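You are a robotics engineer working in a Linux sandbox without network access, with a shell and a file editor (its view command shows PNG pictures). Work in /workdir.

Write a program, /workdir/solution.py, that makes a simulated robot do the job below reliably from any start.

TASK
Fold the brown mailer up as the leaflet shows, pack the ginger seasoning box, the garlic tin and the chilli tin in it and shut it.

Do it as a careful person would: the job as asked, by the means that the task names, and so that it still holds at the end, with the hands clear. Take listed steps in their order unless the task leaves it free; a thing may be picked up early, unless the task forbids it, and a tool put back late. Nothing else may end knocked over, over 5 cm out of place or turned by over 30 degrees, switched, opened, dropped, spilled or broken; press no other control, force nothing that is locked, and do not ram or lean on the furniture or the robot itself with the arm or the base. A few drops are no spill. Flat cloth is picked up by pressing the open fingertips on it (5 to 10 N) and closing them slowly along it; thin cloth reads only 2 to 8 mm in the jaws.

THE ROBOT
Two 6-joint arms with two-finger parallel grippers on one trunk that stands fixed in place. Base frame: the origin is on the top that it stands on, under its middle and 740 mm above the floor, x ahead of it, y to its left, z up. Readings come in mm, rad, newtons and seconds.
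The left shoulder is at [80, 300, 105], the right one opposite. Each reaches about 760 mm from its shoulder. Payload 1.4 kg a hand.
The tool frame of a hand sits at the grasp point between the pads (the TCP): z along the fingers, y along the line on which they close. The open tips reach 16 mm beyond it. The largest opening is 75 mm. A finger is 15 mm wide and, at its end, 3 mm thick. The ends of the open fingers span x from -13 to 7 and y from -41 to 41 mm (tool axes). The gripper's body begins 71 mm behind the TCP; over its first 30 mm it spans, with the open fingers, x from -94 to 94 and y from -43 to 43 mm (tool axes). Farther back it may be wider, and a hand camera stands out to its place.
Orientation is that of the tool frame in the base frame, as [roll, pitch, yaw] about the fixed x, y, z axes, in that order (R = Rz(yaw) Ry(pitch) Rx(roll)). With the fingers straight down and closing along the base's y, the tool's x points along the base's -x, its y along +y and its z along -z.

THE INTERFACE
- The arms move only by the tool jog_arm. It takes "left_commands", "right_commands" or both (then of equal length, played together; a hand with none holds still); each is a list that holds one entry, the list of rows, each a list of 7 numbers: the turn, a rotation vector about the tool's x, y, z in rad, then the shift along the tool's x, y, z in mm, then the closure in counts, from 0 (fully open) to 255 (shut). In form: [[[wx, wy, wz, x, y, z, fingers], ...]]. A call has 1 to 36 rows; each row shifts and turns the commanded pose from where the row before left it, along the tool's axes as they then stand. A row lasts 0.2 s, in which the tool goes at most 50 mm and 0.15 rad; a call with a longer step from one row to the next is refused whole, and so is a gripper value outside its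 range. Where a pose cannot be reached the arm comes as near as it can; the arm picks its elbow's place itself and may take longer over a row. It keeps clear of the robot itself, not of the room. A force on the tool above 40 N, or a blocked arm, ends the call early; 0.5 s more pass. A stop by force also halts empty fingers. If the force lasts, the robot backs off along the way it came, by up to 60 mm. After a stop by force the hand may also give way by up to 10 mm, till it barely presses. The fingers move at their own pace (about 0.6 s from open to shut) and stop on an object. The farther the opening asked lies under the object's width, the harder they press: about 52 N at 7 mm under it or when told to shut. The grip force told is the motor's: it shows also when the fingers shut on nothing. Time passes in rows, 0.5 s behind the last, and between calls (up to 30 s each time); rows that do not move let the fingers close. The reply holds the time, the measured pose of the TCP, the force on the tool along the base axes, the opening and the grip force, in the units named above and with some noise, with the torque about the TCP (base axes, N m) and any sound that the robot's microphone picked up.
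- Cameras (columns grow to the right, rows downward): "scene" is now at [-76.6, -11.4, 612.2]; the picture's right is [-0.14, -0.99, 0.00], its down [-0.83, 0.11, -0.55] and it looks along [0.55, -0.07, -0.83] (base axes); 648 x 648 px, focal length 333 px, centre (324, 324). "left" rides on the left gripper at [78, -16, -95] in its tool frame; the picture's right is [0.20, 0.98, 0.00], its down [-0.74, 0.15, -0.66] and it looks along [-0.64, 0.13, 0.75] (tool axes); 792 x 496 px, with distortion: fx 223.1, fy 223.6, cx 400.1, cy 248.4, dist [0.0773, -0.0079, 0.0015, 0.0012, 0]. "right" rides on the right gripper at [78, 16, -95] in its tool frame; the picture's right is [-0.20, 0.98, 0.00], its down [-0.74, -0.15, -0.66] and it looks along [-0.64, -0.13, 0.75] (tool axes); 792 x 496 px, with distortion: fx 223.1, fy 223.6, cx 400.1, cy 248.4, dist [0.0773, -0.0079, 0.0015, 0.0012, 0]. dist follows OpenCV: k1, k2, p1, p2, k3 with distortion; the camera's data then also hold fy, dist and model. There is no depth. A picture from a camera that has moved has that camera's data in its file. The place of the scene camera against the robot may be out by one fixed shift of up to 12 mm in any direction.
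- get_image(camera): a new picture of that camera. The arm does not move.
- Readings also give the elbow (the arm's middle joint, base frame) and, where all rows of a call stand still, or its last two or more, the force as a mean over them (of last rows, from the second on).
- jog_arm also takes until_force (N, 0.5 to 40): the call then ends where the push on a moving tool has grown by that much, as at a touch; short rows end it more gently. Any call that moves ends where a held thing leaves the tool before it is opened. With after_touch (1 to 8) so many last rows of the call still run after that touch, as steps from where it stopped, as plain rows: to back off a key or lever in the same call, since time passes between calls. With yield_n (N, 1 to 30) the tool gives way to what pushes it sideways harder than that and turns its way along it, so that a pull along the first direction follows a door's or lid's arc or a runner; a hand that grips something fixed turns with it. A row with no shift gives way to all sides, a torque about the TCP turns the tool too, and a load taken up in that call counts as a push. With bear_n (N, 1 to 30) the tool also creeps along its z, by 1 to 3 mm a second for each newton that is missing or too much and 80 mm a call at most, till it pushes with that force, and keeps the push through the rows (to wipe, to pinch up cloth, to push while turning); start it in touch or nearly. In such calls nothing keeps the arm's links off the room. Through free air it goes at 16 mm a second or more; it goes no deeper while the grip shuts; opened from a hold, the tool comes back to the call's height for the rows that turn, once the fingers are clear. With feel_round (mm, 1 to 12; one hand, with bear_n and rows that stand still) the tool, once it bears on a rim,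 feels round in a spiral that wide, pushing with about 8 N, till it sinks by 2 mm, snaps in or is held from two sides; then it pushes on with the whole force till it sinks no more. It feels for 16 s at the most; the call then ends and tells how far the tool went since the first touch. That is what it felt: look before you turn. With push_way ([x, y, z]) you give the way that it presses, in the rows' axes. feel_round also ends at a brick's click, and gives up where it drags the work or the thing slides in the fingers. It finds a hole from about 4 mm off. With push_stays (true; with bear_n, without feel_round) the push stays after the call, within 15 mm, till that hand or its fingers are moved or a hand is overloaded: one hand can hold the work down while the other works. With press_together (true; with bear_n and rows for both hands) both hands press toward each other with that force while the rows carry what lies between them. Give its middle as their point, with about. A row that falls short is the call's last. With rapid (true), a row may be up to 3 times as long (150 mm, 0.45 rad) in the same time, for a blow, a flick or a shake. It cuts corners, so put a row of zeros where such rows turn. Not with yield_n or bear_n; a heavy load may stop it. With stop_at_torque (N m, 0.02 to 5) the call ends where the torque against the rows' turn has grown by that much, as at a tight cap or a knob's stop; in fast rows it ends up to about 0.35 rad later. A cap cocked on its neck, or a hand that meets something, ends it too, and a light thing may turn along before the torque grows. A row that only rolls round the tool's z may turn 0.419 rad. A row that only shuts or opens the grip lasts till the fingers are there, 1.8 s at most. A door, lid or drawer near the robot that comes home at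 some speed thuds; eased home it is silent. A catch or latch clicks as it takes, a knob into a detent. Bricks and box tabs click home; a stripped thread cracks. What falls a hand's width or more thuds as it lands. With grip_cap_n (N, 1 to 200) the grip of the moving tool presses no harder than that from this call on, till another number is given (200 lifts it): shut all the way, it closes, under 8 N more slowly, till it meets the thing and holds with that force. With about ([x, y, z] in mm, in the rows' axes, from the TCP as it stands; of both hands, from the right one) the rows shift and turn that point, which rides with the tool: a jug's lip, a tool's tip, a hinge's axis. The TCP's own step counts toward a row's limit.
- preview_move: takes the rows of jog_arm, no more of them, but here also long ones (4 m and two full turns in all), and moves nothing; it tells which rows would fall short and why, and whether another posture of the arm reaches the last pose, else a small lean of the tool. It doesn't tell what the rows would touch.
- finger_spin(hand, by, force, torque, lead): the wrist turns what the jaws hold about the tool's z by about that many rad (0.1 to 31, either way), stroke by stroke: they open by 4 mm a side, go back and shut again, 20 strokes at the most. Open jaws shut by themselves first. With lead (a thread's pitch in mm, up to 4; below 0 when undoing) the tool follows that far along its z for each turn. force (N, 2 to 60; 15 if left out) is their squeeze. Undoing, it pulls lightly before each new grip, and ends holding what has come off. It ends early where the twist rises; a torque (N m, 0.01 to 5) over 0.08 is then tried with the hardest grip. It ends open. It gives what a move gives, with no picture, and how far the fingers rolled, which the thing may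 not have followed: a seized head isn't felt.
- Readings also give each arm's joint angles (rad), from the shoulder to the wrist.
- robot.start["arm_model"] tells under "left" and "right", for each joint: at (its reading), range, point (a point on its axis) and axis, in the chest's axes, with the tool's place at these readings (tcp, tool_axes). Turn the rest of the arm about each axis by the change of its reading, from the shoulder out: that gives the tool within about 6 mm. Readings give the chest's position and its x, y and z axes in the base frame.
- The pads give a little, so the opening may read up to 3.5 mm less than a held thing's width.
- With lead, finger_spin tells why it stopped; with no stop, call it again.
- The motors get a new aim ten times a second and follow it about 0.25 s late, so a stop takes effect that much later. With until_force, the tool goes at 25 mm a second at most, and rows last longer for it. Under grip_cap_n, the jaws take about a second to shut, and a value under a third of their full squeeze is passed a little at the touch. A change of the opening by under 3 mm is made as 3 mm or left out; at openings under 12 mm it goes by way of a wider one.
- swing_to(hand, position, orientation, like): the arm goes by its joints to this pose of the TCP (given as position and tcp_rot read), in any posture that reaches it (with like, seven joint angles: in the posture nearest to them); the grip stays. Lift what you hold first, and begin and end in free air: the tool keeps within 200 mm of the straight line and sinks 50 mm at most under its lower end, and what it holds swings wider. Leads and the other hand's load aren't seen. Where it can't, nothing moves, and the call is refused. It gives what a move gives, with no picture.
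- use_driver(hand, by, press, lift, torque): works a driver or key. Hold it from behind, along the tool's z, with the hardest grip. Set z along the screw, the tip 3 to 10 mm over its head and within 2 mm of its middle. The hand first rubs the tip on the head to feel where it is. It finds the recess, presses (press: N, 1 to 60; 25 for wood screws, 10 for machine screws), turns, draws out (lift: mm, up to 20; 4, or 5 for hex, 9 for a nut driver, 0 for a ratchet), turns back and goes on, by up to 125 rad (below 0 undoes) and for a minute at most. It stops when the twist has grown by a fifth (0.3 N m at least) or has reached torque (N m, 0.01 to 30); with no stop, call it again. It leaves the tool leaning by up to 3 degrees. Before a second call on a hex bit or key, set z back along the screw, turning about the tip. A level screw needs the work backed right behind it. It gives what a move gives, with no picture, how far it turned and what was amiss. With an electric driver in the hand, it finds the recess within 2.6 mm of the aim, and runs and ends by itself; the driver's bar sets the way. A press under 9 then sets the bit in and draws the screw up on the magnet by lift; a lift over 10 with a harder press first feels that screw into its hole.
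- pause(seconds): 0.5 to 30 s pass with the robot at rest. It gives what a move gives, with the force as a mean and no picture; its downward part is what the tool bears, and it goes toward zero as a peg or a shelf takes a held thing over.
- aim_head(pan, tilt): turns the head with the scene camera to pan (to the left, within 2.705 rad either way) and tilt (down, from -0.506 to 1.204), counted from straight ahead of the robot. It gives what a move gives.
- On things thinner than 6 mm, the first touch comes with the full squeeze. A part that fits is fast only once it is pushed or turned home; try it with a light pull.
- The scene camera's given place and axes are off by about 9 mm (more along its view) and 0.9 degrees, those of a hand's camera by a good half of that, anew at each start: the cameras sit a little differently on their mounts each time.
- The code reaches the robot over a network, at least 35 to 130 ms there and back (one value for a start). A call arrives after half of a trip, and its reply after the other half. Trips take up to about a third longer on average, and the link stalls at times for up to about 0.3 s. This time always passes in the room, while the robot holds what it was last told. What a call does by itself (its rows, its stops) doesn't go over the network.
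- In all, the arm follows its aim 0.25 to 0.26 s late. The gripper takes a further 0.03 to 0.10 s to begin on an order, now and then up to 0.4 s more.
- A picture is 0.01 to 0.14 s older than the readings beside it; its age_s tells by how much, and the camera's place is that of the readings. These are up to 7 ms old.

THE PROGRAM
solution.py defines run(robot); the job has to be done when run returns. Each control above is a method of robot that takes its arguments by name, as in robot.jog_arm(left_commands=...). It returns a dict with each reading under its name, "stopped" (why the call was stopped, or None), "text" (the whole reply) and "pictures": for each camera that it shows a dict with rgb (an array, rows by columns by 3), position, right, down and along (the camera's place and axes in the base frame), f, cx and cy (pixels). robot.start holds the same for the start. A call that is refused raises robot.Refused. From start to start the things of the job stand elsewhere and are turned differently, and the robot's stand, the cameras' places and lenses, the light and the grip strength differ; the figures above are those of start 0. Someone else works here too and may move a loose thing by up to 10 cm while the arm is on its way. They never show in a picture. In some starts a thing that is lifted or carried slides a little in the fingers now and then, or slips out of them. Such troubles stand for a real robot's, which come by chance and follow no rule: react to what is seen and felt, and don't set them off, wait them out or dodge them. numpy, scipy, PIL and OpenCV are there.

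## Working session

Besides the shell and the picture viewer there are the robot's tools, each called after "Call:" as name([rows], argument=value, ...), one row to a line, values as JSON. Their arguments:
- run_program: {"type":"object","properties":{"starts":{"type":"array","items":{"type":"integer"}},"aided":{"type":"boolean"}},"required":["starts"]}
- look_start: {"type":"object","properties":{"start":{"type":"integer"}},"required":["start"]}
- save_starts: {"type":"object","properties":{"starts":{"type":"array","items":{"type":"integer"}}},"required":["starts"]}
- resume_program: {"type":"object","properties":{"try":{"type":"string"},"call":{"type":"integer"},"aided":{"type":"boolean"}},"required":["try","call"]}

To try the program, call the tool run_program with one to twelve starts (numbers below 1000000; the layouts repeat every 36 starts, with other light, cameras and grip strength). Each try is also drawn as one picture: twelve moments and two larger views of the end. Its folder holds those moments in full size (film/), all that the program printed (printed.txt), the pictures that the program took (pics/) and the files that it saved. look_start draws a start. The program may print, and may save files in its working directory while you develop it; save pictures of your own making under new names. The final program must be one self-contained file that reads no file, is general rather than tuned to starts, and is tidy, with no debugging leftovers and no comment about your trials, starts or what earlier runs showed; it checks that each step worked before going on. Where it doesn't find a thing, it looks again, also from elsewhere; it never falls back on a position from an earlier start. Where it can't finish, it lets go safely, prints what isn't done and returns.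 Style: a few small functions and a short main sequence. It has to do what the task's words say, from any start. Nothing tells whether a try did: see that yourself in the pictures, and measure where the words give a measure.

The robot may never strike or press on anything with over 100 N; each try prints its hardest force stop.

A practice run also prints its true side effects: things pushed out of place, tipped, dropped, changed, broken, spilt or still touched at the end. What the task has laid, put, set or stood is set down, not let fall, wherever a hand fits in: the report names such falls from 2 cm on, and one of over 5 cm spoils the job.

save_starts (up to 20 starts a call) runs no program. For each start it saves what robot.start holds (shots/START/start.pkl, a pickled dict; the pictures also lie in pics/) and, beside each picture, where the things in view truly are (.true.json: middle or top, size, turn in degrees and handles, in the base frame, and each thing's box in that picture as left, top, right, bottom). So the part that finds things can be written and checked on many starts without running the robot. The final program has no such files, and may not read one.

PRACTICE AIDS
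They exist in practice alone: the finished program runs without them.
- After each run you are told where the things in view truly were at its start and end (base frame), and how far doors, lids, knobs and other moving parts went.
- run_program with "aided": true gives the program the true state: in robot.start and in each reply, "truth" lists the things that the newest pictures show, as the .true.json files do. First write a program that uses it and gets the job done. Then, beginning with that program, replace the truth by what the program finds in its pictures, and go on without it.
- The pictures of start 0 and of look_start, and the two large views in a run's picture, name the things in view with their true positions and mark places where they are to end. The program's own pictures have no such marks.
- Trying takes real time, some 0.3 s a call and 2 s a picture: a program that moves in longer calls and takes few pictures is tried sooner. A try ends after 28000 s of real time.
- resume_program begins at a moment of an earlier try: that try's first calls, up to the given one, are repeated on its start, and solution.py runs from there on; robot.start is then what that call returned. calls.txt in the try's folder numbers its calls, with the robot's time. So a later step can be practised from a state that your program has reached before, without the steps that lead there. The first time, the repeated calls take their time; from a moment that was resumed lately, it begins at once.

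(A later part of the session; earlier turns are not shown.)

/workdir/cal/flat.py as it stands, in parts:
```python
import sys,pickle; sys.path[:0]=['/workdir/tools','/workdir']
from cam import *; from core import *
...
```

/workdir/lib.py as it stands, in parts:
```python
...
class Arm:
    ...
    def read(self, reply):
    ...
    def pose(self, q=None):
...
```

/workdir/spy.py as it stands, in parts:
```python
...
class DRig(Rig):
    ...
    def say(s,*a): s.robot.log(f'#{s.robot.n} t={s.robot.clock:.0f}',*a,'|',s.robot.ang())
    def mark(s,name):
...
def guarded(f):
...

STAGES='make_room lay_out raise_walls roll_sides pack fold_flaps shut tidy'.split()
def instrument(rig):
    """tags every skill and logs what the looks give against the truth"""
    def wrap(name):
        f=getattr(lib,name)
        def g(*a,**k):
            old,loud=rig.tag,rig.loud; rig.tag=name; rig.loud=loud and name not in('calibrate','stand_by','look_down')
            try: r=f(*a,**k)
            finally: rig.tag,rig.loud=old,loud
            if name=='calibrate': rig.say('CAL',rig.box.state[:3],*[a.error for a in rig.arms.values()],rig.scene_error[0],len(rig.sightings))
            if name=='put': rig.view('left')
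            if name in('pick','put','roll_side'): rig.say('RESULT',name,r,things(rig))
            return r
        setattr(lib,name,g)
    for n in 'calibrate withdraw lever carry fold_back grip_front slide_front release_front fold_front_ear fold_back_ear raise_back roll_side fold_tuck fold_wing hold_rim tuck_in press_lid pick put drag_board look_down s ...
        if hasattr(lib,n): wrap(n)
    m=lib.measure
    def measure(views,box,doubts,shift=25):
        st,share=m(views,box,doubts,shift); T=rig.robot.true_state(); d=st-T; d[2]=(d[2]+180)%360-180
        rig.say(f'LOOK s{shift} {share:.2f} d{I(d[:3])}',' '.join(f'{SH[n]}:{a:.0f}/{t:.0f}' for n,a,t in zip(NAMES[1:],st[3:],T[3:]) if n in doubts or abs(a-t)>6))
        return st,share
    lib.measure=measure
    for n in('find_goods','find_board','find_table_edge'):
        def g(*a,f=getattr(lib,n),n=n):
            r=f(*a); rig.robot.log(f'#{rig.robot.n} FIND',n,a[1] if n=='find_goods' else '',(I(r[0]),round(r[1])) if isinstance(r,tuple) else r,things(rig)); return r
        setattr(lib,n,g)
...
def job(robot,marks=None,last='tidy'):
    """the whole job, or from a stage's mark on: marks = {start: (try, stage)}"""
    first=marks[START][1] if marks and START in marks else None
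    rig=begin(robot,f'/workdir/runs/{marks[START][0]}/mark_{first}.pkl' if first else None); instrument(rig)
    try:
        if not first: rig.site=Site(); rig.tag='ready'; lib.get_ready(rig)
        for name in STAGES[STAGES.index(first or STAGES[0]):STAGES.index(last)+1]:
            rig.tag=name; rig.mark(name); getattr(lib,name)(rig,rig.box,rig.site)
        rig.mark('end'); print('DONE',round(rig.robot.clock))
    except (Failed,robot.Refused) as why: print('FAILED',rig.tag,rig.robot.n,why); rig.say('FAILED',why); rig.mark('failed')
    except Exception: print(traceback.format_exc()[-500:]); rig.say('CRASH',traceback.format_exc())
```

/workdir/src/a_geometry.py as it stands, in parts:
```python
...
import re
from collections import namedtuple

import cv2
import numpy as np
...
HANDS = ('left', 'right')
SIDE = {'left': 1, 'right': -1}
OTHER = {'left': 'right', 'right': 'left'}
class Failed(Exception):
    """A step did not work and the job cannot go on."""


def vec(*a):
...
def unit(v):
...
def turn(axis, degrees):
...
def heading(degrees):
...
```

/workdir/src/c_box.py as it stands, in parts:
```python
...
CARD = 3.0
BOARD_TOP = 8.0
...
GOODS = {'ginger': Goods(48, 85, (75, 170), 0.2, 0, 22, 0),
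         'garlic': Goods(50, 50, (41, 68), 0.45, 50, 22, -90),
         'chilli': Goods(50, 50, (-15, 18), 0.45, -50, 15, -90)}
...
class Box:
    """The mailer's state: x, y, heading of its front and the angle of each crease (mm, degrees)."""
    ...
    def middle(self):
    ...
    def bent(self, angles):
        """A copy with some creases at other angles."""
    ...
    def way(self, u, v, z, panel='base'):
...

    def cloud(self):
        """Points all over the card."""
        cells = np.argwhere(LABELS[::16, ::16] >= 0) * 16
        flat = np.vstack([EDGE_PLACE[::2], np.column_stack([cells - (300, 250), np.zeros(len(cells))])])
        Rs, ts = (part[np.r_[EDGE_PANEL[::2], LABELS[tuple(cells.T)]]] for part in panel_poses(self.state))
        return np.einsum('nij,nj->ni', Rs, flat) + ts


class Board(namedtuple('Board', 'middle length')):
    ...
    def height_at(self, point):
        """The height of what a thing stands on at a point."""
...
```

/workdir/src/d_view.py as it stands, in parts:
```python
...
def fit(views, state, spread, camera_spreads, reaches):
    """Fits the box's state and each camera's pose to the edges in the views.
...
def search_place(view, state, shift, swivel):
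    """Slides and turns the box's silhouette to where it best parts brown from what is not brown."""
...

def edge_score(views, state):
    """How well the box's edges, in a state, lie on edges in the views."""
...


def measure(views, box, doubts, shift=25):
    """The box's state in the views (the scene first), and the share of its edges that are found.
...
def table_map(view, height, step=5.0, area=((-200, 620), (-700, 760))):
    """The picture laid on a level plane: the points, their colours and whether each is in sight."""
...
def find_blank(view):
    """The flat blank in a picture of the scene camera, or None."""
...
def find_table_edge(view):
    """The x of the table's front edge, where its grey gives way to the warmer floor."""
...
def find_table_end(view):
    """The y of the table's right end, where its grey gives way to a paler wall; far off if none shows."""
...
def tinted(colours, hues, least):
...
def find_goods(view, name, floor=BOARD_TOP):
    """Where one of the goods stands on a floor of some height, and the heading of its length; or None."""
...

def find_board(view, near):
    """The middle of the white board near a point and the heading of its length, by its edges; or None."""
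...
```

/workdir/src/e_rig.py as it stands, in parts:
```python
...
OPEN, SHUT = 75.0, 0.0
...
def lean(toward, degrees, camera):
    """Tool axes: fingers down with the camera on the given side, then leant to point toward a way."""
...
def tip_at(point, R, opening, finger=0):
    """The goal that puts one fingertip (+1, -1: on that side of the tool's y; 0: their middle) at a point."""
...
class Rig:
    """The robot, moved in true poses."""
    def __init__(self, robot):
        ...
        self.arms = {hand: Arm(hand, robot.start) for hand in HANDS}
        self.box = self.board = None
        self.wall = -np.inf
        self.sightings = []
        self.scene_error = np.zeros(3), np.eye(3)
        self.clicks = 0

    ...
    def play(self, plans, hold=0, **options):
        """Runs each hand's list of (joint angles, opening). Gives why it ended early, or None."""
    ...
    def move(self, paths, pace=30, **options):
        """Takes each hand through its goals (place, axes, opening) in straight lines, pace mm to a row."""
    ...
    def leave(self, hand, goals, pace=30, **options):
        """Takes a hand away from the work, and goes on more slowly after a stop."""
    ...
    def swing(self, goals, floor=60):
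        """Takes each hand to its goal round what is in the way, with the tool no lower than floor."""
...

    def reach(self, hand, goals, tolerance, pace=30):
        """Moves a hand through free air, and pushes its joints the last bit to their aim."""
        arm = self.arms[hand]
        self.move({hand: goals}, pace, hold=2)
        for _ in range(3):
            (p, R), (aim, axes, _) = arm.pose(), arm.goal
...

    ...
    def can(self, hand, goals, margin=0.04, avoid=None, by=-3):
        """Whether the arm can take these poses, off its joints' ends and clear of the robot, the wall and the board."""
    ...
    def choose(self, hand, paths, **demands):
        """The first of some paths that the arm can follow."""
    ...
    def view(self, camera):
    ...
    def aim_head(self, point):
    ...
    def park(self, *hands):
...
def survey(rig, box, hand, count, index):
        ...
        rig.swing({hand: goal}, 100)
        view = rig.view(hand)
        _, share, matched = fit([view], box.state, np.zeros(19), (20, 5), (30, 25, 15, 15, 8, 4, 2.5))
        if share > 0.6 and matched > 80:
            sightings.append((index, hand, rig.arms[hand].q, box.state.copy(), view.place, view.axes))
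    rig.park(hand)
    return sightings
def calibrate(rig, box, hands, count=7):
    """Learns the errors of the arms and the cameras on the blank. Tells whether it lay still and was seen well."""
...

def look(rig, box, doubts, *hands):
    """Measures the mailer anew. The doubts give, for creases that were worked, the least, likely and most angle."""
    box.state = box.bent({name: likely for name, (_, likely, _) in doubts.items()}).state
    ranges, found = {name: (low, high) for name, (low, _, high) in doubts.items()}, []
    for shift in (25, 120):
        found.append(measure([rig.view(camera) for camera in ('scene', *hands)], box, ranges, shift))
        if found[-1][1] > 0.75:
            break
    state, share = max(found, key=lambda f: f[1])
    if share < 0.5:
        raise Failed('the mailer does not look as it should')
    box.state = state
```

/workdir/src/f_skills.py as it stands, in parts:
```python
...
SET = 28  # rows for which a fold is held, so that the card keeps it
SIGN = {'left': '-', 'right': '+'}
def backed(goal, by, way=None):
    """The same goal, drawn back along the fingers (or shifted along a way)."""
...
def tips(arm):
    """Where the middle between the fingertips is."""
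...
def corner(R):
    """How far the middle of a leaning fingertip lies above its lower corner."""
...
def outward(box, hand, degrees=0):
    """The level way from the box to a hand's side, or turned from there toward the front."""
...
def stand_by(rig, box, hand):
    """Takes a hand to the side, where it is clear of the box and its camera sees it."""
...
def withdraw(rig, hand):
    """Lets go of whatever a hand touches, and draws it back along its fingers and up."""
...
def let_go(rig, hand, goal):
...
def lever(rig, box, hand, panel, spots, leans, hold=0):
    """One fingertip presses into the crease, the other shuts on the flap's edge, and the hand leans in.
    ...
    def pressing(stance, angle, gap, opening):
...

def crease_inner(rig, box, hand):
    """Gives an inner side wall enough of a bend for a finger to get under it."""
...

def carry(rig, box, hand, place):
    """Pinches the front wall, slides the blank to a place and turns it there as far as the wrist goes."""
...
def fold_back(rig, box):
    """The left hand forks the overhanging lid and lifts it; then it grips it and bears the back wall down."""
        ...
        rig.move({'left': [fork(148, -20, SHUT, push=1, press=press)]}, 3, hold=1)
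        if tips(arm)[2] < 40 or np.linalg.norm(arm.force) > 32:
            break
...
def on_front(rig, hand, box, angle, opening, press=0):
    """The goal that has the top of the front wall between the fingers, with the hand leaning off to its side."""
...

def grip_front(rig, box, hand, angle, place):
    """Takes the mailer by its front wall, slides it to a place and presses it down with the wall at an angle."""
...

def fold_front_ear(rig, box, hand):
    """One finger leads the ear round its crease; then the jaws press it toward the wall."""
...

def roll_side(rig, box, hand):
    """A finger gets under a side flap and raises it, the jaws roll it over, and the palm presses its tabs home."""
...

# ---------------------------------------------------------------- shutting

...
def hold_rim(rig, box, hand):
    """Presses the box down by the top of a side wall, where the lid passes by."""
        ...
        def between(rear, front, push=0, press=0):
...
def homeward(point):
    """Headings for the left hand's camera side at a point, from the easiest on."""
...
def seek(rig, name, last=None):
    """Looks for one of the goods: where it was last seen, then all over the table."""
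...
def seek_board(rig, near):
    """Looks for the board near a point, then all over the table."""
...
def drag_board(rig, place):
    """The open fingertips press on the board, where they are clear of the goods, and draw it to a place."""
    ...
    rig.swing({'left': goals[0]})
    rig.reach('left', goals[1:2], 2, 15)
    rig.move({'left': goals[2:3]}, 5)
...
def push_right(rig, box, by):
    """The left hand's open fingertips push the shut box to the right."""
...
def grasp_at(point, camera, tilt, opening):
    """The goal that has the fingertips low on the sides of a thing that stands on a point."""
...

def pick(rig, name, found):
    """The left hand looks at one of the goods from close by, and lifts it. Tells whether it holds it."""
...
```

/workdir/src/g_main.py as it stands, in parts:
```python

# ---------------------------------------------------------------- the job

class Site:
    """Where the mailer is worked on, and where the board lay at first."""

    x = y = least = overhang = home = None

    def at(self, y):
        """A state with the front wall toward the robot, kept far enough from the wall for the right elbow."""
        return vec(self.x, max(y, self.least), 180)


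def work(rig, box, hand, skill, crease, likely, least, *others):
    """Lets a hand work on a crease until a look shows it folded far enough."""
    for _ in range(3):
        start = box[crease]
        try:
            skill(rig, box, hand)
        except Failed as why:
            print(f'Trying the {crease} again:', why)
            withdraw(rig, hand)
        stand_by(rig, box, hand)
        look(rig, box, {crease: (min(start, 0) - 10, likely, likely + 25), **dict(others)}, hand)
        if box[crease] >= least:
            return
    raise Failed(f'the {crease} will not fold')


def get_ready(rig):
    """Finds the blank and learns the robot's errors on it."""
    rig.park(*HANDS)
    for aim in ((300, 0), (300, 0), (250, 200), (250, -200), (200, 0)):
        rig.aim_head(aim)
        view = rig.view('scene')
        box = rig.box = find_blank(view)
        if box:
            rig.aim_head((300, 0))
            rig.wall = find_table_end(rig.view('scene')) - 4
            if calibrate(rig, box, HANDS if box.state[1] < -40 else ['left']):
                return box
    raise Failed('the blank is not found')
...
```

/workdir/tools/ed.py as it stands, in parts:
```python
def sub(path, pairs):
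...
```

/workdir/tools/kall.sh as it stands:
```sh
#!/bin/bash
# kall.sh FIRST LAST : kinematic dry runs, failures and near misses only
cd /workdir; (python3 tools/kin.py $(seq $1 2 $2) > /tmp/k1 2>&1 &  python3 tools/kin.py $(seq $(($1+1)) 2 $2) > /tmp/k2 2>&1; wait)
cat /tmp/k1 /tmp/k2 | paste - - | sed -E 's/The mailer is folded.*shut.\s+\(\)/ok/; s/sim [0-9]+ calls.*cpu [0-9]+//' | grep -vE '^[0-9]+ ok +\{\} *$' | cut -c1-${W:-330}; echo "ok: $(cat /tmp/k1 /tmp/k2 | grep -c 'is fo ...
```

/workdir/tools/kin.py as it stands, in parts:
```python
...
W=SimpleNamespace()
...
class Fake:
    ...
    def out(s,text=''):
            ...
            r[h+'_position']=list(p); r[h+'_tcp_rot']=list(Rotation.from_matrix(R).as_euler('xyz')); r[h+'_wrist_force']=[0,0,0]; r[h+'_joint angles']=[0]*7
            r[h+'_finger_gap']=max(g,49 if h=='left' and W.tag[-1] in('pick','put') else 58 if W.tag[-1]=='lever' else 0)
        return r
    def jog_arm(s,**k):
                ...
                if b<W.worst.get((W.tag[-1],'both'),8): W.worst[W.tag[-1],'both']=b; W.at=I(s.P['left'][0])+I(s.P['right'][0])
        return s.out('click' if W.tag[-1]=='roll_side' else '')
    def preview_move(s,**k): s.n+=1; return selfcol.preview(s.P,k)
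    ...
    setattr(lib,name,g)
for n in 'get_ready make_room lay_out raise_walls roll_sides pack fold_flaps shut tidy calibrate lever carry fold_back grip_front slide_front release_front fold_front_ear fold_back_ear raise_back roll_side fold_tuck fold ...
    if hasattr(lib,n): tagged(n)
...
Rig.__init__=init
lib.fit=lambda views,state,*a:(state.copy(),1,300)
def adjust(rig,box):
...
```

```bash
cd /workdir && cat > /tmp/e1.py <<'E'
import sys; sys.path.insert(0,'/workdir/tools')
from ed import *
sub('src/e_rig.py',[
("""        self.box = self.board = None
""","""        self.box = self.board = None
        self.holder = None  # the hand that has the front wall
        self.picked = None  # the goal at which the left hand took up what it carries
"""),
("""    def reach(self, hand, goals, tolerance, pace=30):""","""    def reach(self, hand, goals, tolerance, pace=15):"""),
("""        self.move({hand: goals}, pace, hold=2)
        for _ in range(3):""","""        if self.move({hand: goals}, pace, hold=2) and np.linalg.norm(arm.pose()[0] - goals[-1][0]) > 12:
            raise Failed(f'the {hand} hand does not get to its place')
        for _ in range(3):"""),
("""        view = rig.view(hand)
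        _, share, matched = fit([view], box.state, np.zeros(19), (20, 5), (30, 25, 15, 15, 8, 4, 2.5))
        if share > 0.6 and matched > 80:
            sightings.append((index, hand, rig.arms[hand].q, box.state.copy(), view.place, view.axes))
""","""        share, place, axes = locate_camera(rig.view(hand), box.state)
        if share > 0.7:
            sightings.append((index, hand, rig.arms[hand].q, box.state.copy(), place, axes))
"""),
])
between('src/e_rig.py','def look(rig',None,'') if False else None
s=open('src/e_rig.py').read(); i=s.index('def look(rig')
open('src/e_rig.py','w').write(s[:i]+'''def look(rig, box, doubts, *hands):
    """Measures the mailer anew. The doubts give, for creases that were worked, the least, likely and most angle."""
    box.state = box.bent({name: likely for name, (_, likely, _) in doubts.items()}).state
    ranges, found = {name: (low, high) for name, (low, _, high) in doubts.items()}, []
    loose = {name: (max(box[name] - 45, -25), min(box[name] + 45, 110)) for name in ('front', 'back', 'lid')}
    for shift, sought in ((25, ranges), (120, ranges), (25, {**loose, **ranges})):
        found.append(measure([rig.view(camera) for camera in ('scene', *hands)], box, sought, shift))
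        if found[-1][1] > 0.75:
            break
    state, share = max(found, key=lambda f: f[1])
    if share < 0.5:
        raise Failed('the mailer does not look as it should')
    box.state = state

''')
sub('src/d_view.py',[
("""def edge_score(views, state):""","""def locate_camera(view, state):
    \"\"\"How well a hand's camera finds its own pose by the blank's edges, and that place and those axes.\"\"\"
    seeming, found = search_place(view, state, 45, 6), []
    R = turn(Z, state[2] - seeming[2])
    for view.place, view.axes in ((view.place, view.axes),
                                  (vec(*state[:2], 0) + R @ (view.place - vec(*seeming[:2], 0)), view.axes @ R.T)):
        _, share, matched = fit([view], state, np.zeros(19), (20, 5), (30, 25, 15, 15, 8, 4, 2.5))
        found.append((share * (matched > 80), view.place, view.axes))
    return max(found, key=lambda f: f[0])


def edge_score(views, state):"""),
("""def find_board(view, near):""","""def shows_packed(view, box, name):
    \"\"\"Whether a good part of one of the goods shows between the box's walls.\"\"\"
    goods, step = GOODS[name], 2.0
    points, colours, seen = table_map(view, 18, step, box.middle[:2, None] + (-120, 120))
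    colours = colours[seen & box.holds(points)][None]
    if not colours.size:
        return False
    cast = np.median(cv2.cvtColor(colours / 255, cv2.COLOR_RGB2HSV)[..., 0]).clip(28, 42) - 37
    return tinted(colours, goods.hues + cast, goods.saturation).sum() * step ** 2 > 0.35 * goods.width * goods.length


def find_board(view, near):"""),
])
sub('src/c_box.py',[("""    def cloud(self):
        \"\"\"Points all over the card.""","""    def holds(self, points):
        \"\"\"Which points lie over the floor between the walls.\"\"\"
        return (abs((points - self.middle) @ turn(Z, self.state[2]))[..., :2] < (50, 88)).all(-1)

    def cloud(self):
        \"\"\"Points all over the card.""")])
between('src/f_skills.py','def crease_inner','def carry','')
between('src/f_skills.py','def grip_front','def fold_front_ear','''def tipped(rig, box, hand, degrees):
    """The goal at which the hand on the front wall has tipped the mailer about the base's edge on its own side."""
    out, (p, R, opening) = outward(box, hand), on_front(rig, hand, box, box['front'], SHUT)
    pivot, tilt = box.middle + 98 * out, turn(np.cross(Z, out), degrees)
    return pivot + tilt @ (p - pivot), tilt @ R, opening


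def grip_front(rig, box, hand, place):
    """Takes the front wall at a spot from which the arm can slide the mailer to a place."""
    arm, there = rig.arms[hand], Box(*place)
    for arm.spot in (52, 36, 20, 0, -20):
        goal = on_front(rig, hand, box, box['front'], 40)
        over = backed(goal, 40, box.way(1, 0, 0, 'front'))
        if rig.can(hand, [backed(over, 55, Z), over, goal,
                          *(on_front(rig, hand, there, a, SHUT) for a in (box['front'], 89))]):
            break
    rig.swing({hand: backed(over, 55, Z)}, 130)
    rig.reach(hand, [over, goal], 3, 25)
    rig.move({hand: [on_front(rig, hand, box, box['front'], SHUT)]}, hold=3)
    rig.holder = hand


def release_front(rig, box):
    hand, rig.holder = rig.holder, None
    if hand:
        goal = on_front(rig, hand, box, box['front'], 40)
        rig.leave(hand, [(*goal[:2], SHUT), goal, backed(goal, 40, box.way(0.3, 0, 1)), backed(goal, 90, Z)], 20)
        stand_by(rig, box, hand)
        likely = 88 if box['outer-'] > 80 else 64
        look(rig, box, {'front': (likely - 20, likely, likely + 15)})


def hold_front(rig, box, hand, angle, place):
    """Has a hand slide the mailer to a place by its front wall, and press it down with the wall at an angle."""
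    if rig.holder != hand:
        release_front(rig, box)
        grip_front(rig, box, hand, place)
    if rig.arms[hand].gap < 1:
        raise Failed(f'the {hand} hand has missed the front wall')
    box.state[:3] = place
    rig.move({hand: [on_front(rig, hand, box, box['front'], SHUT)]}, 10, hold=1)
    rig.move({hand: [on_front(rig, hand, box, a, SHUT, 10) for a in np.linspace(box['front'], angle, 3)]}, 8)
    box['front'] = angle
    look(rig, box, {})
    if np.linalg.norm(box.state[:2] - place[:2]) > 35:
        raise Failed('the mailer has not come along')


''')
between('src/f_skills.py','def roll_side','# ---------------------------------------------------------------- shutting','''def on_side(rig, box, hand, v, h, tilt, opening=SHUT, push=(0, 0)):
    """The goal that has the inner fingertip at v and at height h across a side flap, pushing inward and down."""
    out, back = outward(box, hand), box.way(-1, 0, 0)
    R = turn(np.cross(-out, Z), tilt) @ lean(back, np.interp(v, (80, 135, 195), (20, 16, 0)), -back)
    point = box.at(4, -SIDE[hand] * v, h)
    goal = tip_at(point + corner(R), R, opening, -np.sign(R[:, 1] @ out))
    return rig.arms[hand].pressing(goal, -push[0] * out - push[1] * Z, point)


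def raise_side(rig, box, hand):
    """The holding hand tips the mailer, so that a finger gets under the side flap; the finger raises it."""
    def polar(angle, radius, opening=SHUT):
        v, h = radius * heading(angle)[:2]
        return on_side(rig, box, hand, 98 + v, h, 50, opening, (min(angle / 50, 1), 0))

    holder = rig.holder
    wedge = rig.choose(hand, ([on_side(rig, box, hand, v, h, tilt) for v, h in ((243, 70), (243, 9), (216, 9))]
                              for tilt in (55, 50, 45)))
    rig.swing({hand: wedge[0]})
    rig.move({holder: [tipped(rig, box, holder, 7)]}, 8, hold=1)
    rig.reach(hand, wedge[1:2], 2)
    rig.move({hand: wedge[2:]}, 12)
    rig.move({holder: [tipped(rig, box, holder, 0), on_front(rig, holder, box, box['front'], SHUT, 10)]}, 8, hold=1)
    rig.move({hand: [polar(16, 118), polar(28, 116), polar(40, 108), polar(50, 97), polar(62, 90),
                     polar(72, 88, 36), polar(86, 88, 44)]}, 15)


def roll_over(rig, box, hand):
    """One finger backs the outer wall while the other rolls the inner wall over it."""
    def astride(angle, radius, outer_v, outer_h, push):
        v, h = (98, 65) + radius * heading(90 + angle)[:2]
        return on_side(rig, box, hand, v, h, np.degrees(np.arctan2(h - outer_h, outer_v - v)),
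                       np.hypot(outer_v - v, h - outer_h), push)

    rig.move({hand: [astride(25, 26, 112, 56, (2, 0)), astride(50, 28, 107, 52, (3, 2)),
                     astride(75, 31, 105, 50, (2, 3)), astride(100, 34, 104, 48, (1, 4)),
                     astride(125, 37, 104, 42, (0, 4)), astride(140, 40, 104, 36, (0, 3))]}, 8, hold=SET)


def latch_side(rig, box, hand):
    """The jaws squeeze a rolled side wall and the palm presses it down. Tells whether both its tabs clicked."""
    def jaws(opening, h, press=0, u=-43, slant=48, v=95):
        s, back = -SIDE[hand], box.way(-1, 0, 0)
        R = lean(back, slant, -back)
        goal = tip_at(box.at(u, s * v, h) + corner(R), R, opening)
        return rig.arms[hand].pressing(goal, -press * Z, box.at(20, s * 95, 66))

    enough = rig.clicks + 2
    rig.move({hand: [jaws(42, 28, 0, 4, 20, 83), jaws(30, 20, 0, 4, 20, 89), jaws(13, 20, 0, 4, 20)]}, 5, hold=2)
    rig.move({hand: [jaws(22, 22, 0, 4, 20), jaws(22, 22, 0, -20, 35), jaws(22, 24)]}, 8)
    rig.move({hand: [jaws(SHUT, 22)]}, hold=3)
    rig.move({hand: [jaws(SHUT, 22)]}, hold=2, grip_cap_n=9)
    rig.move({hand: [jaws(SHUT, 14)]}, 4)
    for press in (12, 14, 16, 18):
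        rig.move({hand: [jaws(SHUT, 13, press)]}, 4, hold=3)
        rig.move({hand: [jaws(16, 13, press)]}, hold=2, grip_cap_n=200)
        if rig.clicks >= enough:
            break
        rig.move({hand: [jaws(SHUT, 13, press)]}, hold=5, grip_cap_n=15)
    rig.move({hand: [jaws(16, 13, 20)]}, 4, hold=2, grip_cap_n=200)
    rig.leave(hand, [jaws(16, 24), jaws(30, 24), jaws(30, 100, 0, -20, 40)], 15)
    return rig.clicks >= enough


''')
s=open('src/f_skills.py').read(); i=s.index('def pick(rig')
open('src/f_skills.py','w').write(s[:i]+'''def check_held(rig, name):
    if abs(rig.arms['left'].gap - GOODS[name].width) > 6:
        raise Failed(f'the {name} is not in the hand')


def pick(rig, name, found):
    """The left hand looks at one of the goods from close by, and lifts it."""
    arm, goods = rig.arms['left'], GOODS[name]

    def path(point, length):
        sides = homeward(point)
        if goods.length > goods.width:
            sides = sorted((length, length + 180), key=lambda side: -np.cos(np.radians(side - sides[0])))
        goals = (grasp_at(point, side, goods.lean, OPEN) for side in sides)
        return rig.choose('left', ([backed(goal, 70, Z), backed(goal, 22, Z), goal] for goal in goals),
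                          avoid=[rig.box], by=-8 if rig.box.holds(point) else 4)

    rig.swing({'left': path(*found)[0]})
    found = find_goods(rig.view('left'), name, CARD if rig.box.holds(found[0]) else rig.board.height_at(found[0]))
    if not found:
        raise Failed(f'the {name} is not where it was')
    goals = path(*found)
    rig.swing({'left': goals[0]})
    rig.reach('left', goals[1:2], 1.5)
    rig.reach('left', goals[2:], 2, 12)
    rig.play({'left': [(arm.aim, SHUT)]}, hold=5, grip_cap_n=25)
    check_held(rig, name)
    rig.picked = arm.goal
    rig.move({'left': [backed(arm.goal, 75 if rig.box.holds(found[0]) else 28, Z)]}, 12)
    check_held(rig, name)


def put(rig, box, name):
    """The left hand carries what it holds low to the box, over its wall, and sets it down in its place."""
    arm, goods = rig.arms['left'], GOODS[name]

    def at(v, up):
        return backed(grasp_at(box.at(0, v, CARD), box.state[2] + goods.side, goods.lean, SHUT), up, Z)

    wide = goods.place + 7 * np.sign(goods.place)
    look(rig, box, {})
    rig.swing({'left': at(-175, 35)}, 50)
    check_held(rig, name)
    rig.move({'left': [at(-175, 78), at(wide, 78)]}, 25)
    rig.reach('left', [at(wide, 55)], 2)
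    check_held(rig, name)
    rig.reach('left', [at(wide, 6), at(goods.place, 5)], 2, 10)
    rig.move({'left': [at(goods.place, 0)]}, 5, hold=1)
    rig.move({'left': [(*arm.goal[:2], goods.width + 7)]}, hold=2, grip_cap_n=200)
    rig.picked = None
    rig.move({'left': [(*at(goods.place, 85)[:2], arm.opening)]}, 15)


def put_back(rig):
    """Sets what the left hand may still carry down where it was taken up."""
    picked, rig.picked = rig.picked, None
    if picked and rig.arms['left'].gap > 10:
        rig.move({'left': [backed(rig.arms['left'].goal, max(100 - tips(rig.arms['left'])[2], 0), Z)]}, 15)
        rig.swing({'left': backed(picked, 70, Z)})
        rig.move({'left': [picked]}, 8, hold=1)
''')
sub('src/f_skills.py',[("if tips(arm)[2] < 40 or","if tips(arm)[2] < 45 or"),
("rig.reach('left', goals[1:2], 2, 15)","rig.reach('left', goals[1:2], 2)")])
open('src/g_main.py','w').write('''

# ---------------------------------------------------------------- the job

class Site:
    """Where the mailer is worked on, and where the board lay at first."""

    x = y = least = overhang = home = None

    def at(self, y):
        """A state with the front wall toward the robot, kept far enough from the wall for the right elbow."""
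        return vec(self.x, max(y, self.least), 180)


def work(rig, box, hand, skill, crease, likely, least, *others):
    """Lets a hand work on a crease until a look shows it folded far enough."""
    for _ in range(3):
        start = box[crease]
        if start >= least:
            return
        try:
            skill(rig, box, hand)
        except Failed as why:
            print(f'Trying the {crease} again:', why)
            withdraw(rig, hand)
        stand_by(rig, box, hand)
        look(rig, box, {crease: (min(start, 0) - 10, likely, likely + 25), **dict(others)}, hand)
    if box[crease] < least:
        raise Failed(f'the {crease} will not fold')


def get_ready(rig):
    """Finds the blank and learns the robot's errors on it."""
    rig.park(*HANDS)
    for aim in ((300, 0), (300, 0), (250, 200), (250, -200), (200, 0)):
        rig.aim_head(aim)
        box = rig.box = find_blank(rig.view('scene'))
        if box:
            rig.aim_head((300, 0))
            rig.wall = find_table_end(rig.view('scene')) - 4
            if calibrate(rig, box, HANDS if box.state[1] < -40 else ['left']):
                return box
    raise Failed('the blank is not found')


def shift_board(rig, place):
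    for _ in range(4):
        drag_board(rig, place)
        if np.linalg.norm(rig.board.middle - place) < 16:
            return
    raise Failed('the board will not slide')


def make_room(rig, box, site):
    """Settles on a place for folding, with the lid over the table's edge, and draws the board out of the way."""
    edge = find_table_edge(rig.view('scene'))
    seek_board(rig, seek(rig, 'garlic')[0])
    site.home = site.home or rig.board
    if rig.board.right_end < 176:
        shift_board(rig, vec(min(315, edge - 52), rig.board.middle[1] + 192 - rig.board.right_end, BOARD_TOP))
    site.x, site.y = min(278, edge - 68), np.clip(rig.board.right_end - 260, -80, -15)
    site.least = rig.wall + 430
    site.overhang = vec(max(edge - 100, 242), *site.at(site.y)[1:])
    rig.park('left')


def lay_out(rig, box, site):
    """Raises the front wall, and takes the blank by it to the place for folding."""
    hand = 'left' if box.state[1] > -40 else 'right'
    look(rig, box, {})
    for _ in range(9):
        if box['front'] > 43:
            break
        lever(rig, box, hand, 'front', sorted(((-45, 0), (45, 0)), key=lambda spot: box.at(56, spot[0], 0)[0]), (45, 35))
        look(rig, box, {'front': (0, box['front'] + 18, 80)}, hand)
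    else:
        raise Failed('the front wall will not rise')
    for _ in range(8):
        off = box.state[:3] - site.overhang
        if np.hypot(*off[:2]) > 14 or abs((off[2] + 180) % 360 - 180) > 4:
            carry(rig, box, hand, site.overhang + (-5, 0, 0))
            look(rig, box, {'front': (30, box['front'], 80)}, hand)
            continue
        box.state[2] %= 360
        rig.park(*HANDS)
        if calibrate(rig, box, HANDS, 5):
            return
        look(rig, box, {})
    raise Failed('the blank does not get to the place for folding')


def raise_back_wall(rig, box, site):
    ears = [('back ear' + sign, (-45, -28, 5)) for sign in '+-']
    work(rig, box, 'left', lambda *_: fold_back(rig, box), 'back', 90, 78, ('lid', (-20, -6, 10)), *ears)


def fold_ears(rig, box, site, hand):
    hold_front(rig, box, OTHER[hand], 78, site.at(site.y))
    work(rig, box, hand, fold_front_ear, 'front ear' + SIGN[hand], 89, 65)
    work(rig, box, hand, fold_back_ear, 'back ear' + SIGN[hand], 84, 62, ('back', (60, 77, 100)))


def roll_side(rig, box, site, hand):
    """Rolls a side wall over its ears, till its tabs click."""
    beside, sign = rig.board.right_end, SIGN[hand]
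    y = np.clip(beside - 320, -130, site.y) if hand == 'left' else np.clip(beside - 230, -40, 0)
    for _ in range(2):
        hold_front(rig, box, OTHER[hand], 89, site.at(y))
        work(rig, box, hand, raise_back, 'back', 91, 85)
        raise_side(rig, box, hand)
        roll_over(rig, box, hand)
        clicked = latch_side(rig, box, hand)
        stand_by(rig, box, hand)
        box.state = box.bent({'top' + sign: 88, 'inner' + sign: 92, 'front ear' + sign: 90, 'back ear' + sign: 90}).state
        rolled = {} if clicked else {'top' + sign: (0, 45, 100), 'inner' + sign: (0, 60, 140)}
        look(rig, box, {'outer' + sign: (0, 90, 100), **rolled}, hand)
        if clicked and box['outer' + sign] > 80:
            return
    raise Failed(f'the {hand} side wall does not stay')


def pack(rig, box, site, name):
    release_front(rig, box)
    pick(rig, name, seek(rig, name, rig.board.middle))
    put(rig, box, name)
    from_above = rig.view('left')
    stand_by(rig, box, 'left')
    look(rig, box, {})
    if not (shows_packed(from_above, box, name) or shows_packed(rig.view('scene'), box, name)):
        raise Failed(f'the {name} does not show in the box')


def fold_flaps(rig, box, site, hand):
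    """Folds the lid's wing on a hand's side, and with the right hand the tuck flap before it."""
    if hand == 'right':
        hold_front(rig, box, 'left', 89, site.at(45))
        work(rig, box, hand, fold_tuck, 'tuck', 71, 55)
    else:
        hold_front(rig, box, 'right', 89, vec(site.x - 5, -35, 180))
    work(rig, box, hand, fold_wing, 'wing' + SIGN[hand], 94, 84)


def line_up(rig, box, site):
    hold_front(rig, box, 'right', 89, vec(site.x - 8, 30, 180))
    release_front(rig, box)


def shut(rig, box, site):
    """Shuts the lid with the wings and the tuck flap inside."""
    holder = hold_rim(rig, box, 'right')
    look(rig, box, {})
    work(rig, box, 'left', press_lid, 'lid', 48, 30)
    work(rig, box, 'left', tuck_in, 'lid', 88, 82, ('tuck', (55, 90, 100)))
    let_go(rig, 'right', holder)
    stand_by(rig, box, 'right')
    look(rig, box, {'lid': (20, 90, 100)}, *HANDS)
    if box['lid'] < 82:
        raise Failed('the lid does not stay shut')


def tidy(rig, box, site):
    """Draws the board back to where it lay."""
    if np.linalg.norm(rig.board.middle - site.home.middle) > 30:
        in_the_way = box.cloud()[:, 1].max() - site.home.right_end
        if in_the_way > 0:
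            push_right(rig, box, in_the_way)
        seek_board(rig, rig.board.middle)
        shift_board(rig, site.home.middle + 18 * unit(rig.board.middle - site.home.middle))


STEPS = [(make_room,), (lay_out,), (raise_back_wall,), (fold_ears, 'right'), (fold_ears, 'left'),
         (roll_side, 'left'), (roll_side, 'right'), *((pack, name) for name in GOODS),
         (fold_flaps, 'right'), (fold_flaps, 'left'), (line_up,), (shut,), (tidy,)]


def free_hands(rig):
    """Sets down what is carried, lets go with both hands and takes them out of the way."""
    put_back(rig)
    rig.holder = None
    for hand in HANDS:
        withdraw(rig, hand)
    rig.park(*HANDS)


def attempt(rig, site, step, *what):
    """Runs a step. After a mishap it frees the hands, looks again and begins the step anew."""
    box = rig.box
    for again in range(5):
        try:
            if again:
                free_hands(rig)
                look(rig, box, {'front': (box['front'] - 35, box['front'], box['front'] + 15)})
            return step(rig, box, site, *what)
        except (Failed, rig.robot.Refused) as why:
            print('Trouble at', step.__name__, *what, '-', why)
    raise Failed(' '.join((step.__name__, *what, 'and what comes after it')))


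def run(robot):
    rig, site = Rig(robot), Site()
    try:
        get_ready(rig)
        for step in STEPS:
            attempt(rig, site, *step)
        print('The mailer is folded, packed and shut.')
    except (Failed, robot.Refused) as why:
        print('Not done:', why)
        with suppress(Failed, robot.Refused):
            free_hands(rig)
''')
sub('src/a_geometry.py',[("from collections import namedtuple\n","from collections import namedtuple\nfrom contextlib import suppress\n"),('''"""A step did not work and the job cannot go on."""''','''"""A step did not work."""''')])
E
cat tools/ed.py; cp -r src /tmp/src_ctx16; python3 /tmp/e1.py && python3 tools/build.py && python3 -c "import lib"
```

```text
def sub(path, pairs):
    s=open(path).read()
    for a,b in pairs:
        assert s.count(a)==1,(path,a[:70],s.count(a))
        s=s.replace(a,b)
    open(path,'w').write(s)
def between(path,a,b,new):
    s=open(path).read(); i=s.index(a); j=s.index(b,i+1) if b else len(s)
    open(path,'w').write(s[:i]+new+s[j:])
```

```bash
cd /workdir && cat > /tmp/e2.py <<'E'
import sys; sys.path.insert(0,'/workdir/tools')
from ed import *
sub('spy.py',[
("STAGES='make_room lay_out raise_walls roll_sides pack fold_flaps shut tidy'.split()","STAGES=['_'.join((s[0].__name__,)+s[1:]) for s in lib.STEPS]"),
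("""            if name=='put': rig.view('left')
            if name in('pick','put','roll_side'):""","""            if name in('pick','put','latch_side'):"""),
("grip_front slide_front release_front","grip_front hold_front free_hands release_front"),
("raise_back roll_side fold_tuck","raise_back raise_side roll_over latch_side fold_tuck"),
("""    m=lib.measure
""","""    lib.print=lambda *a:(print(f'#{rig.robot.n}',*a),rig.say('PRINT',*a))
    m=lib.measure
"""),
("for n in('find_goods','find_board','find_table_edge'):","for n in('find_goods','find_board','find_table_edge','shows_packed'):"),
("getattr(lib,name)(rig,rig.box,rig.site)","lib.attempt(rig,rig.site,*lib.STEPS[STAGES.index(name)])"),
("rig.say('FAILED',why); rig.mark('failed')","rig.say('FAILED',why); rig.mark('failed'); guarded(lambda _:lib.free_hands(rig))(0)"),
])
sub('tools/kin.py',[
("58 if W.tag[-1]=='lever' else 0)","58 if W.tag[-1]=='lever' else 2.5 if 'hold_front' in W.tag or h==W.rig.holder else 0)"),
("'click' if W.tag[-1]=='roll_side' else ''","'click click' if W.tag[-1]=='latch_side' else ''"),
("get_ready make_room lay_out raise_walls roll_sides pack fold_flaps shut tidy calibrate lever carry fold_back grip_front slide_front release_front fold_front_ear fold_back_ear raise_back roll_side","get_ready free_hands calibrate lever carry fold_back grip_front hold_front release_front fold_front_ear fold_back_ear raise_back raise_side roll_over latch_side"),
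("lib.fit=","""def attempt(rig,site,step,*what):
    W.tag=('',step.__name__,*what); step(rig,rig.box,site,*what); W.tag=('',)
lib.attempt=attempt
lib.free_hands=lambda rig:None
lib.shows_packed=lambda *a:True
lib.locate_camera=lambda v,s:(1,v.place,v.axes)
lib.fit="""),
])
E
python3 /tmp/e2.py
tools/kall.sh 0 35
```

```text
4 ok  {('roll_over', 'both'): 3, ('latch_side', 'both'): -1} (271,54,59)(219,-87,42)
14 Trying the wing- again: the left arm finds no way to reach the place	The mailer is folded, packed and shut.
    ()  {} 	16 The mailer is folded, packed and shut.
    ()  {('grip_front', 'left'): 2} 	18 The mailer is folded, packed and shut.
    ()  {} 	20 The mailer is folded, packed and shut.
    ()  {} 	22 The mailer is folded, packed and shut.
    ()  {} 	24 The mailer is folded, packed and shut.
    ()  {} 	26 The mailer is folded, packed and shut.
    ()  {} 	28 The mailer is folded, packed and shut.
    ()  {} 	30 The mailer is folded, packed and shut.
    ()  {} 	32 The mailer is folded, packed and shut.
    ()  {} 	34 The mailer is folded, packed and shut.
    ()  {('roll_over', 'both'): -1} (259,65,63)(216,-68,43)	1 The mailer is folded, packed and shut.
    ()  {} 	3 The mailer is folded, packed and shut.
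    ()  {} 	5 The mailer is folded, packed and shut.
    ()  {} 	7 The mailer is folded, packed and shut.
    ()  {} 	9 The mailer is folded, packed and shut.
    ()  {} 	11 The mailer is folded, packed and shut.
    ()  {} 	13 The mailer is folded, packed and shut.
    ()  {} 	15 The mailer is folded, packed and shut.
    ()  {('roll_over', 'both'): 2} (295,89,79)(214,-46,45)	17 The mailer is folded, packed and shut.
    ()  {} 	19 The mailer is folded, packed and shut.
    ()  {} 	21 The mailer is folded, packed and shut.
    ()  {} 	23 The mailer is folded, packed and shut.
    ()  {} 	25 The mailer is folded, packed and shut.
    ()  {} 	27 The mailer is folded, packed and shut.
    ()  {} 	29 The mailer is folded, packed and shut.
    ()  {} 	31 The mailer is folded, packed and shut.
    ()  {} 	33 The mailer is folded, packed and shut.
    ()  {('roll_over', 'both'): 0, ('latch_side', 'both'): 0} (224,68,38)(271,-73,57)	35 The mailer is folded, packed and shut.
    ()  {('roll_over', 'both'): 3} (284,75,84)(209,-61,49)	
ok: 36
```

```bash
cd /workdir && cat > solution.py <<'E'
import sys; sys.path.insert(0,'/workdir')
from spy import *
def run(robot): job(robot)
E
```

```text
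(no output)
```

Call:
run_program(starts=[108,111,112,115,122,124,127,131,135,139,141,142], aided=true)

```text
start 108: the program ran to its end; ended at 934 s after 693 calls; force stops 1, the hardest at 43 N; side effects: kit board was pushed out of place; picture: runs/053_start108/film.png
truly, at the start (base frame, mm): brown mailer middle [301.0, -265.0, 2.0], turned 104.0 degrees; ginger seasoning box middle [303.0, 116.0, 17.0], turned 104.0 degrees; brown mailer inside top [298.0, -266.0, 3.0], turned 104.0 degrees; garlic tin middle [216.0, 94.0, 17.0], turned 104.0 degrees; chilli tin middle [128.0, 72.0, 17.0], turned 104.0 degrees; brown mailer front wall middle [387.0, -243.0, 2.0], turned to 0.0 degrees (shut 90.0, open 0.0); brown mailer left front ear middle [415.0, -360.0, 2.0], turned to -0.0 degrees (shut 90.0, open 0.0); brown mailer left outer wall middle [333.0, -391.0, 2.0], turned to -0.0 degrees (shut 90.0, open 0.0); brown mailer left wall top middle [342.0, -425.0, 2.0], turned to 0.0 degrees (shut 90.0, open 0.0); brown mailer left inner wall middle [350.0, -458.0, 2.0], turned to 0.0 degrees (shut 90.0, open 0.0); brown mailer right front ear middle [356.0, -127.0, 2.0], turned to -0.0 degrees (shut 90.0, open 0.0); brown mailer back wall middle [216.0, -286.0, 2.0], turned to -0.0 degrees (shut 90.0, open 0.0); brown mailer left back ear middle [247.0, -402.0, 2.0], turned to 0.0 degrees (shut 90.0, open 0.0); brown mailer right outer wall middle [270.0, -139.0, 2.0], turned to -0.0 degrees (shut 90.0, open 0.0); brown mailer right wall top middle [261.0, -105.0, 2.0], turned to 0.0 degrees (shut 90.0, open 0.0); brown mailer right back ear middle [188.0, -169.0, 2.0], turned to 0.0 degrees (shut 90.0, open 0.0)
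truly, at the end (base frame, mm): brown mailer middle [277.0, -38.0, 2.0], turned -89.0 degrees; ginger seasoning box middle [271.0, 86.0, 9.0], turned -179.0 degrees; brown mailer inside top [281.0, -38.0, 3.0], turned -89.0 degrees; garlic tin middle [304.0, 287.0, 17.0], turned 104.0 degrees; chilli tin middle [217.0, 265.0, 17.0], turned 104.0 degrees; brown mailer right lid wing middle [340.0, -148.0, 120.0], turned to -1.3 degrees (shut 90.0, open 0.0); brown mailer tuck flap middle [345.0, -37.0, 202.0], turned to -0.9 degrees (shut 90.0, open 0.0); brown mailer right wall top middle [278.0, -133.0, 65.0], turned to 89.7 degrees (shut 90.0, open 0.0); brown mailer left lid wing middle [339.0, 73.0, 120.0], turned to -5.6 degrees (shut 90.0, open 0.0); white prep board middle [305.0, 287.0, 4.0], turned 104.0 degrees; brown mailer right back ear middle [310.0, -133.0, 32.0], turned to 89.5 degrees (shut 90.0, open 0.0); brown mailer right inner wall middle [278.0, -130.0, 34.0], turned to 89.7 degrees (shut 90.0, open 0.0); brown mailer lid middle [338.0, -37.0, 119.0], turned to -3.5 degrees (shut 90.0, open 0.0); brown mailer left wall top middle [275.0, 57.0, 65.0], turned to 90.1 degrees (shut 90.0, open 0.0); brown mailer left outer wall middle [275.0, 60.0, 33.0], turned to 89.6 degrees (shut 90.0, open 0.0); brown mailer left inner wall middle [275.0, 53.0, 34.0], turned to 89.2 degrees (shut 90.0, open 0.0)
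truly, parts that move: brown mailer front wall turns from 90 (shut) to 0 (open) degrees: 0 at the start, 0 to 106.6 on the way, 89.1 at the end; brown mailer left front ear turns from 90 (shut) to 0 (open) degrees: -0 at the start, -0 to 154.8 on the way, 89.5 at the end; brown mailer left outer wall turns from 90 (shut) to 0 (open) degrees: -0 at the start, -0 to 90.4 on the way, 89.6 at the end; brown mailer left wall top turns from 90 (shut) to 0 (open) degrees: 0 at the start, -0.1 to 98.5 on the way, 90.1 at the end; brown mailer left inner wall turns from 90 (shut) to 0 (open) degrees: 0 at the start, 0 to 109.8 on the way, 89.2 at the end; brown mailer right front ear turns from 90 (shut) to 0 (open) degrees: -0 at the start, -0 to 147 on the way, 89.5 at the end; brown mailer back wall turns from 90 (shut) to 0 (open) degrees: -0 at the start, -0.2 to 148.2 on the way, 89.3 at the end; brown mailer left back ear turns from 90 (shut) to 0 (open) degrees: 0 at the start, -27.8 to 143 on the way, 89.5 at the end
#96 Trouble at make_room - the garlic is not to be seen
#130 Trouble at make_room - the garlic is not to be seen
#164 Trouble at make_room - the garlic is not to be seen
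#636 Trouble at pack ginger - the ginger is not in the hand
#652 Trouble at pack ginger - the left arm finds no way to reach the place
#664 Trouble at pack ginger - the left arm finds no way to reach the place
#676 Trouble at pack ginger - the left arm finds no way to reach the place
#688 Trouble at pack ginger - the left arm finds no way to reach the place
FAILED pack_ginger 688 pack ginger and what comes after it

start 111: the program ran to its end; ended at 904 s after 580 calls; force stops 0; side effects: none; picture: runs/053_start111/film.png
truly, at the start (base frame, mm): brown mailer middle [241.0, 168.0, 2.0], turned 107.0 degrees; ginger seasoning box middle [1.0, 601.0, 17.0], turned -100.0 degrees; brown mailer inside top [237.0, 167.0, 3.0], turned 107.0 degrees; garlic tin middle [89.0, 585.0, 17.0], turned -100.0 degrees; chilli tin middle [178.0, 569.0, 17.0], turned -100.0 degrees; brown mailer right front ear middle [290.0, 308.0, 2.0], turned to -0.0 degrees (shut 90.0, open 0.0); brown mailer front wall middle [325.0, 193.0, 2.0], turned to 0.0 degrees (shut 90.0, open 0.0); brown mailer right outer wall middle [204.0, 293.0, 2.0], turned to -0.0 degrees (shut 90.0, open 0.0); brown mailer right wall top middle [194.0, 326.0, 2.0], turned to 0.0 degrees (shut 90.0, open 0.0); brown mailer left front ear middle [359.0, 78.0, 2.0], turned to -0.0 degrees (shut 90.0, open 0.0); brown mailer right inner wall middle [184.0, 359.0, 2.0], turned to 0.0 degrees (shut 90.0, open 0.0); brown mailer right back ear middle [124.0, 258.0, 2.0], turned to 0.0 degrees (shut 90.0, open 0.0); brown mailer left outer wall middle [278.0, 43.0, 2.0], turned to -0.0 degrees (shut 90.0, open 0.0); brown mailer back wall middle [157.0, 143.0, 2.0], turned to -0.0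 degrees (shut 90.0, open 0.0); brown mailer left inner wall middle [298.0, -23.0, 2.0], turned to 0.0 degrees (shut 90.0, open 0.0); brown mailer left wall top middle [288.0, 10.0, 2.0], turned to 0.0 degrees (shut 90.0, open 0.0)
truly, at the end (base frame, mm): brown mailer left wall top middle [267.0, 122.0, 65.0], turned to 88.6 degrees (shut 90.0, open 0.0); brown mailer right wall top middle [265.0, -69.0, 65.0], turned to 90.3 degrees (shut 90.0, open 0.0); brown mailer left outer wall middle [267.0, 125.0, 33.0], turned to 89.6 degrees (shut 90.0, open 0.0); brown mailer right outer wall middle [265.0, -72.0, 33.0], turned to 89.6 degrees (shut 90.0, open 0.0); brown mailer left inner wall middle [267.0, 118.0, 34.0], turned to 90.7 degrees (shut 90.0, open 0.0); brown mailer left lid wing middle [268.0, 112.0, 39.0], turned to 94.2 degrees (shut 90.0, open 0.0); brown mailer right inner wall middle [265.0, -65.0, 34.0], turned to 89.1 degrees (shut 90.0, open 0.0); brown mailer right lid wing middle [266.0, -59.0, 39.0], turned to 94.1 degrees (shut 90.0, open 0.0); brown mailer lid middle [267.0, 27.0, 62.0], turned to 91.2 degrees (shut 90.0, open 0.0); brown mailer front wall middle [209.0, 27.0, 33.0], turned to 89.2 degrees (shut 90.0, open 0.0); brown mailer tuck flap middle [212.0, 27.0, 32.0], turned to 88.4 degrees (shut 90.0, open 0.0); brown mailer back wall middle [322.0, 26.0, 33.0], turned to 91.1 degrees (shut 90.0, open 0.0); white prep board middle [89.0, 585.0, 4.0], turned -100.0 degrees
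truly, parts that move: brown mailer right front ear turns from 90 (shut) to 0 (open) degrees: -0 at the start, -0 to 150.9 on the way, 89.5 at the end; brown mailer front wall turns from 90 (shut) to 0 (open) degrees: 0 at the start, 0 to 106.7 on the way, 89.2 at the end; brown mailer right outer wall turns from 90 (shut) to 0 (open) degrees: -0 at the start, -0 to 90.5 on the way, 89.6 at the end; brown mailer right wall top turns from 90 (shut) to 0 (open) degrees: 0 at the start, 0 to 99.1 on the way, 90.3 at the end; brown mailer left front ear turns from 90 (shut) to 0 (open) degrees: -0 at the start, -0 to 149.9 on the way, 89.5 at the end; brown mailer right inner wall turns from 90 (shut) to 0 (open) degrees: 0 at the start, 0 to 105.6 on the way, 89.1 at the end; brown mailer right back ear turns from 90 (shut) to 0 (open) degrees: 0 at the start, -15.7 to 145.6 on the way, 89.5 at the end; brown mailer left outer wall turns from 90 (shut) to 0 (open) degrees: -0 at the start, -0 to 90.4 on the way, 89.6 at the end
DONE 903

start 112: the program ran to its end; ended at 711 s after 450 calls; force stops 0; side effects: none; picture: runs/053_start112/film.png
truly, at the start (base frame, mm): brown mailer middle [224.0, 173.0, 2.0], turned 106.0 degrees; ginger seasoning box middle [285.0, 628.0, 17.0], turned 127.0 degrees; brown mailer inside top [220.0, 172.0, 3.0], turned 106.0 degrees; garlic tin middle [213.0, 575.0, 17.0], turned 127.0 degrees; chilli tin middle [140.0, 521.0, 17.0], turned 127.0 degrees; brown mailer right front ear middle [275.0, 312.0, 2.0], turned to -0.0 degrees (shut 90.0, open 0.0); brown mailer front wall middle [309.0, 197.0, 2.0], turned to 0.0 degrees (shut 90.0, open 0.0); brown mailer right outer wall middle [189.0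, 299.0, 2.0], turned to -0.0 degrees (shut 90.0, open 0.0); brown mailer left front ear middle [340.0, 82.0, 2.0], turned to -0.0 degrees (shut 90.0, open 0.0); brown mailer left outer wall middle [260.0, 48.0, 2.0], turned to -0.0 degrees (shut 90.0, open 0.0); brown mailer right back ear middle [108.0, 265.0, 2.0], turned to 0.0 degrees (shut 90.0, open 0.0); brown mailer back wall middle [139.0, 149.0, 2.0], turned to -0.0 degrees (shut 90.0, open 0.0); brown mailer left inner wall middle [278.0, -18.0, 2.0], turned to 0.0 degrees (shut 90.0, open 0.0); brown mailer left wall top middle [269.0, 15.0, 2.0], turned to 0.0 degrees (shut 90.0, open 0.0); white prep board middle [213.0, 575.0, 4.0], turned 127.0 degrees; brown mailer left back ear middle [173.0, 34.0, 2.0], turned to 0.0 degrees (shut 90.0, open 0.0)
truly, at the end (base frame, mm): brown mailer middle [202.0, -221.0, 2.0], turned -74.0 degrees; ginger seasoning box middle [208.0, -211.0, 12.0], turned 12.0 degrees; brown mailer inside top [206.0, -220.0, 3.0], turned -74.0 degrees; garlic tin middle [220.0, -270.0, 12.0], turned -15.0 degrees; chilli tin middle [140.0, 521.0, 17.0], turned 127.0 degrees; brown mailer tuck flap middle [264.0, -204.0, 202.0], turned to -1.0 degrees (shut 90.0, open 0.0); brown mailer right lid wing middle [288.0, -311.0, 120.0], turned to 0.1 degrees (shut 90.0, open 0.0); brown mailer lid middle [258.0, -205.0, 119.0], turned to -4.9 degrees (shut 90.0, open 0.0); brown mailer right wall top middle [228.0, -313.0, 65.0], turned to 89.9 degrees (shut 90.0, open 0.0); brown mailer right inner wall middle [227.0, -309.0, 34.0], turned to 89.5 degrees (shut 90.0, open 0.0); brown mailer left lid wing middle [230.0, -99.0, 120.0], turned to -4.7 degrees (shut 90.0, open 0.0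); brown mailer back wall middle [255.0, -206.0, 33.0], turned to 91.1 degrees (shut 90.0, open 0.0); brown mailer right front ear middle [197.0, -321.0, 32.0], turned to 89.5 degrees (shut 90.0, open 0.0); brown mailer front wall middle [147.0, -237.0, 33.0], turned to 89.5 degrees (shut 90.0, open 0.0); brown mailer left wall top middle [176.0, -130.0, 65.0], turned to 89.3 degrees (shut 90.0, open 0.0); brown mailer left outer wall middle [175.0, -126.0, 33.0], turned to 89.6 degrees (shut 90.0, open 0.0)
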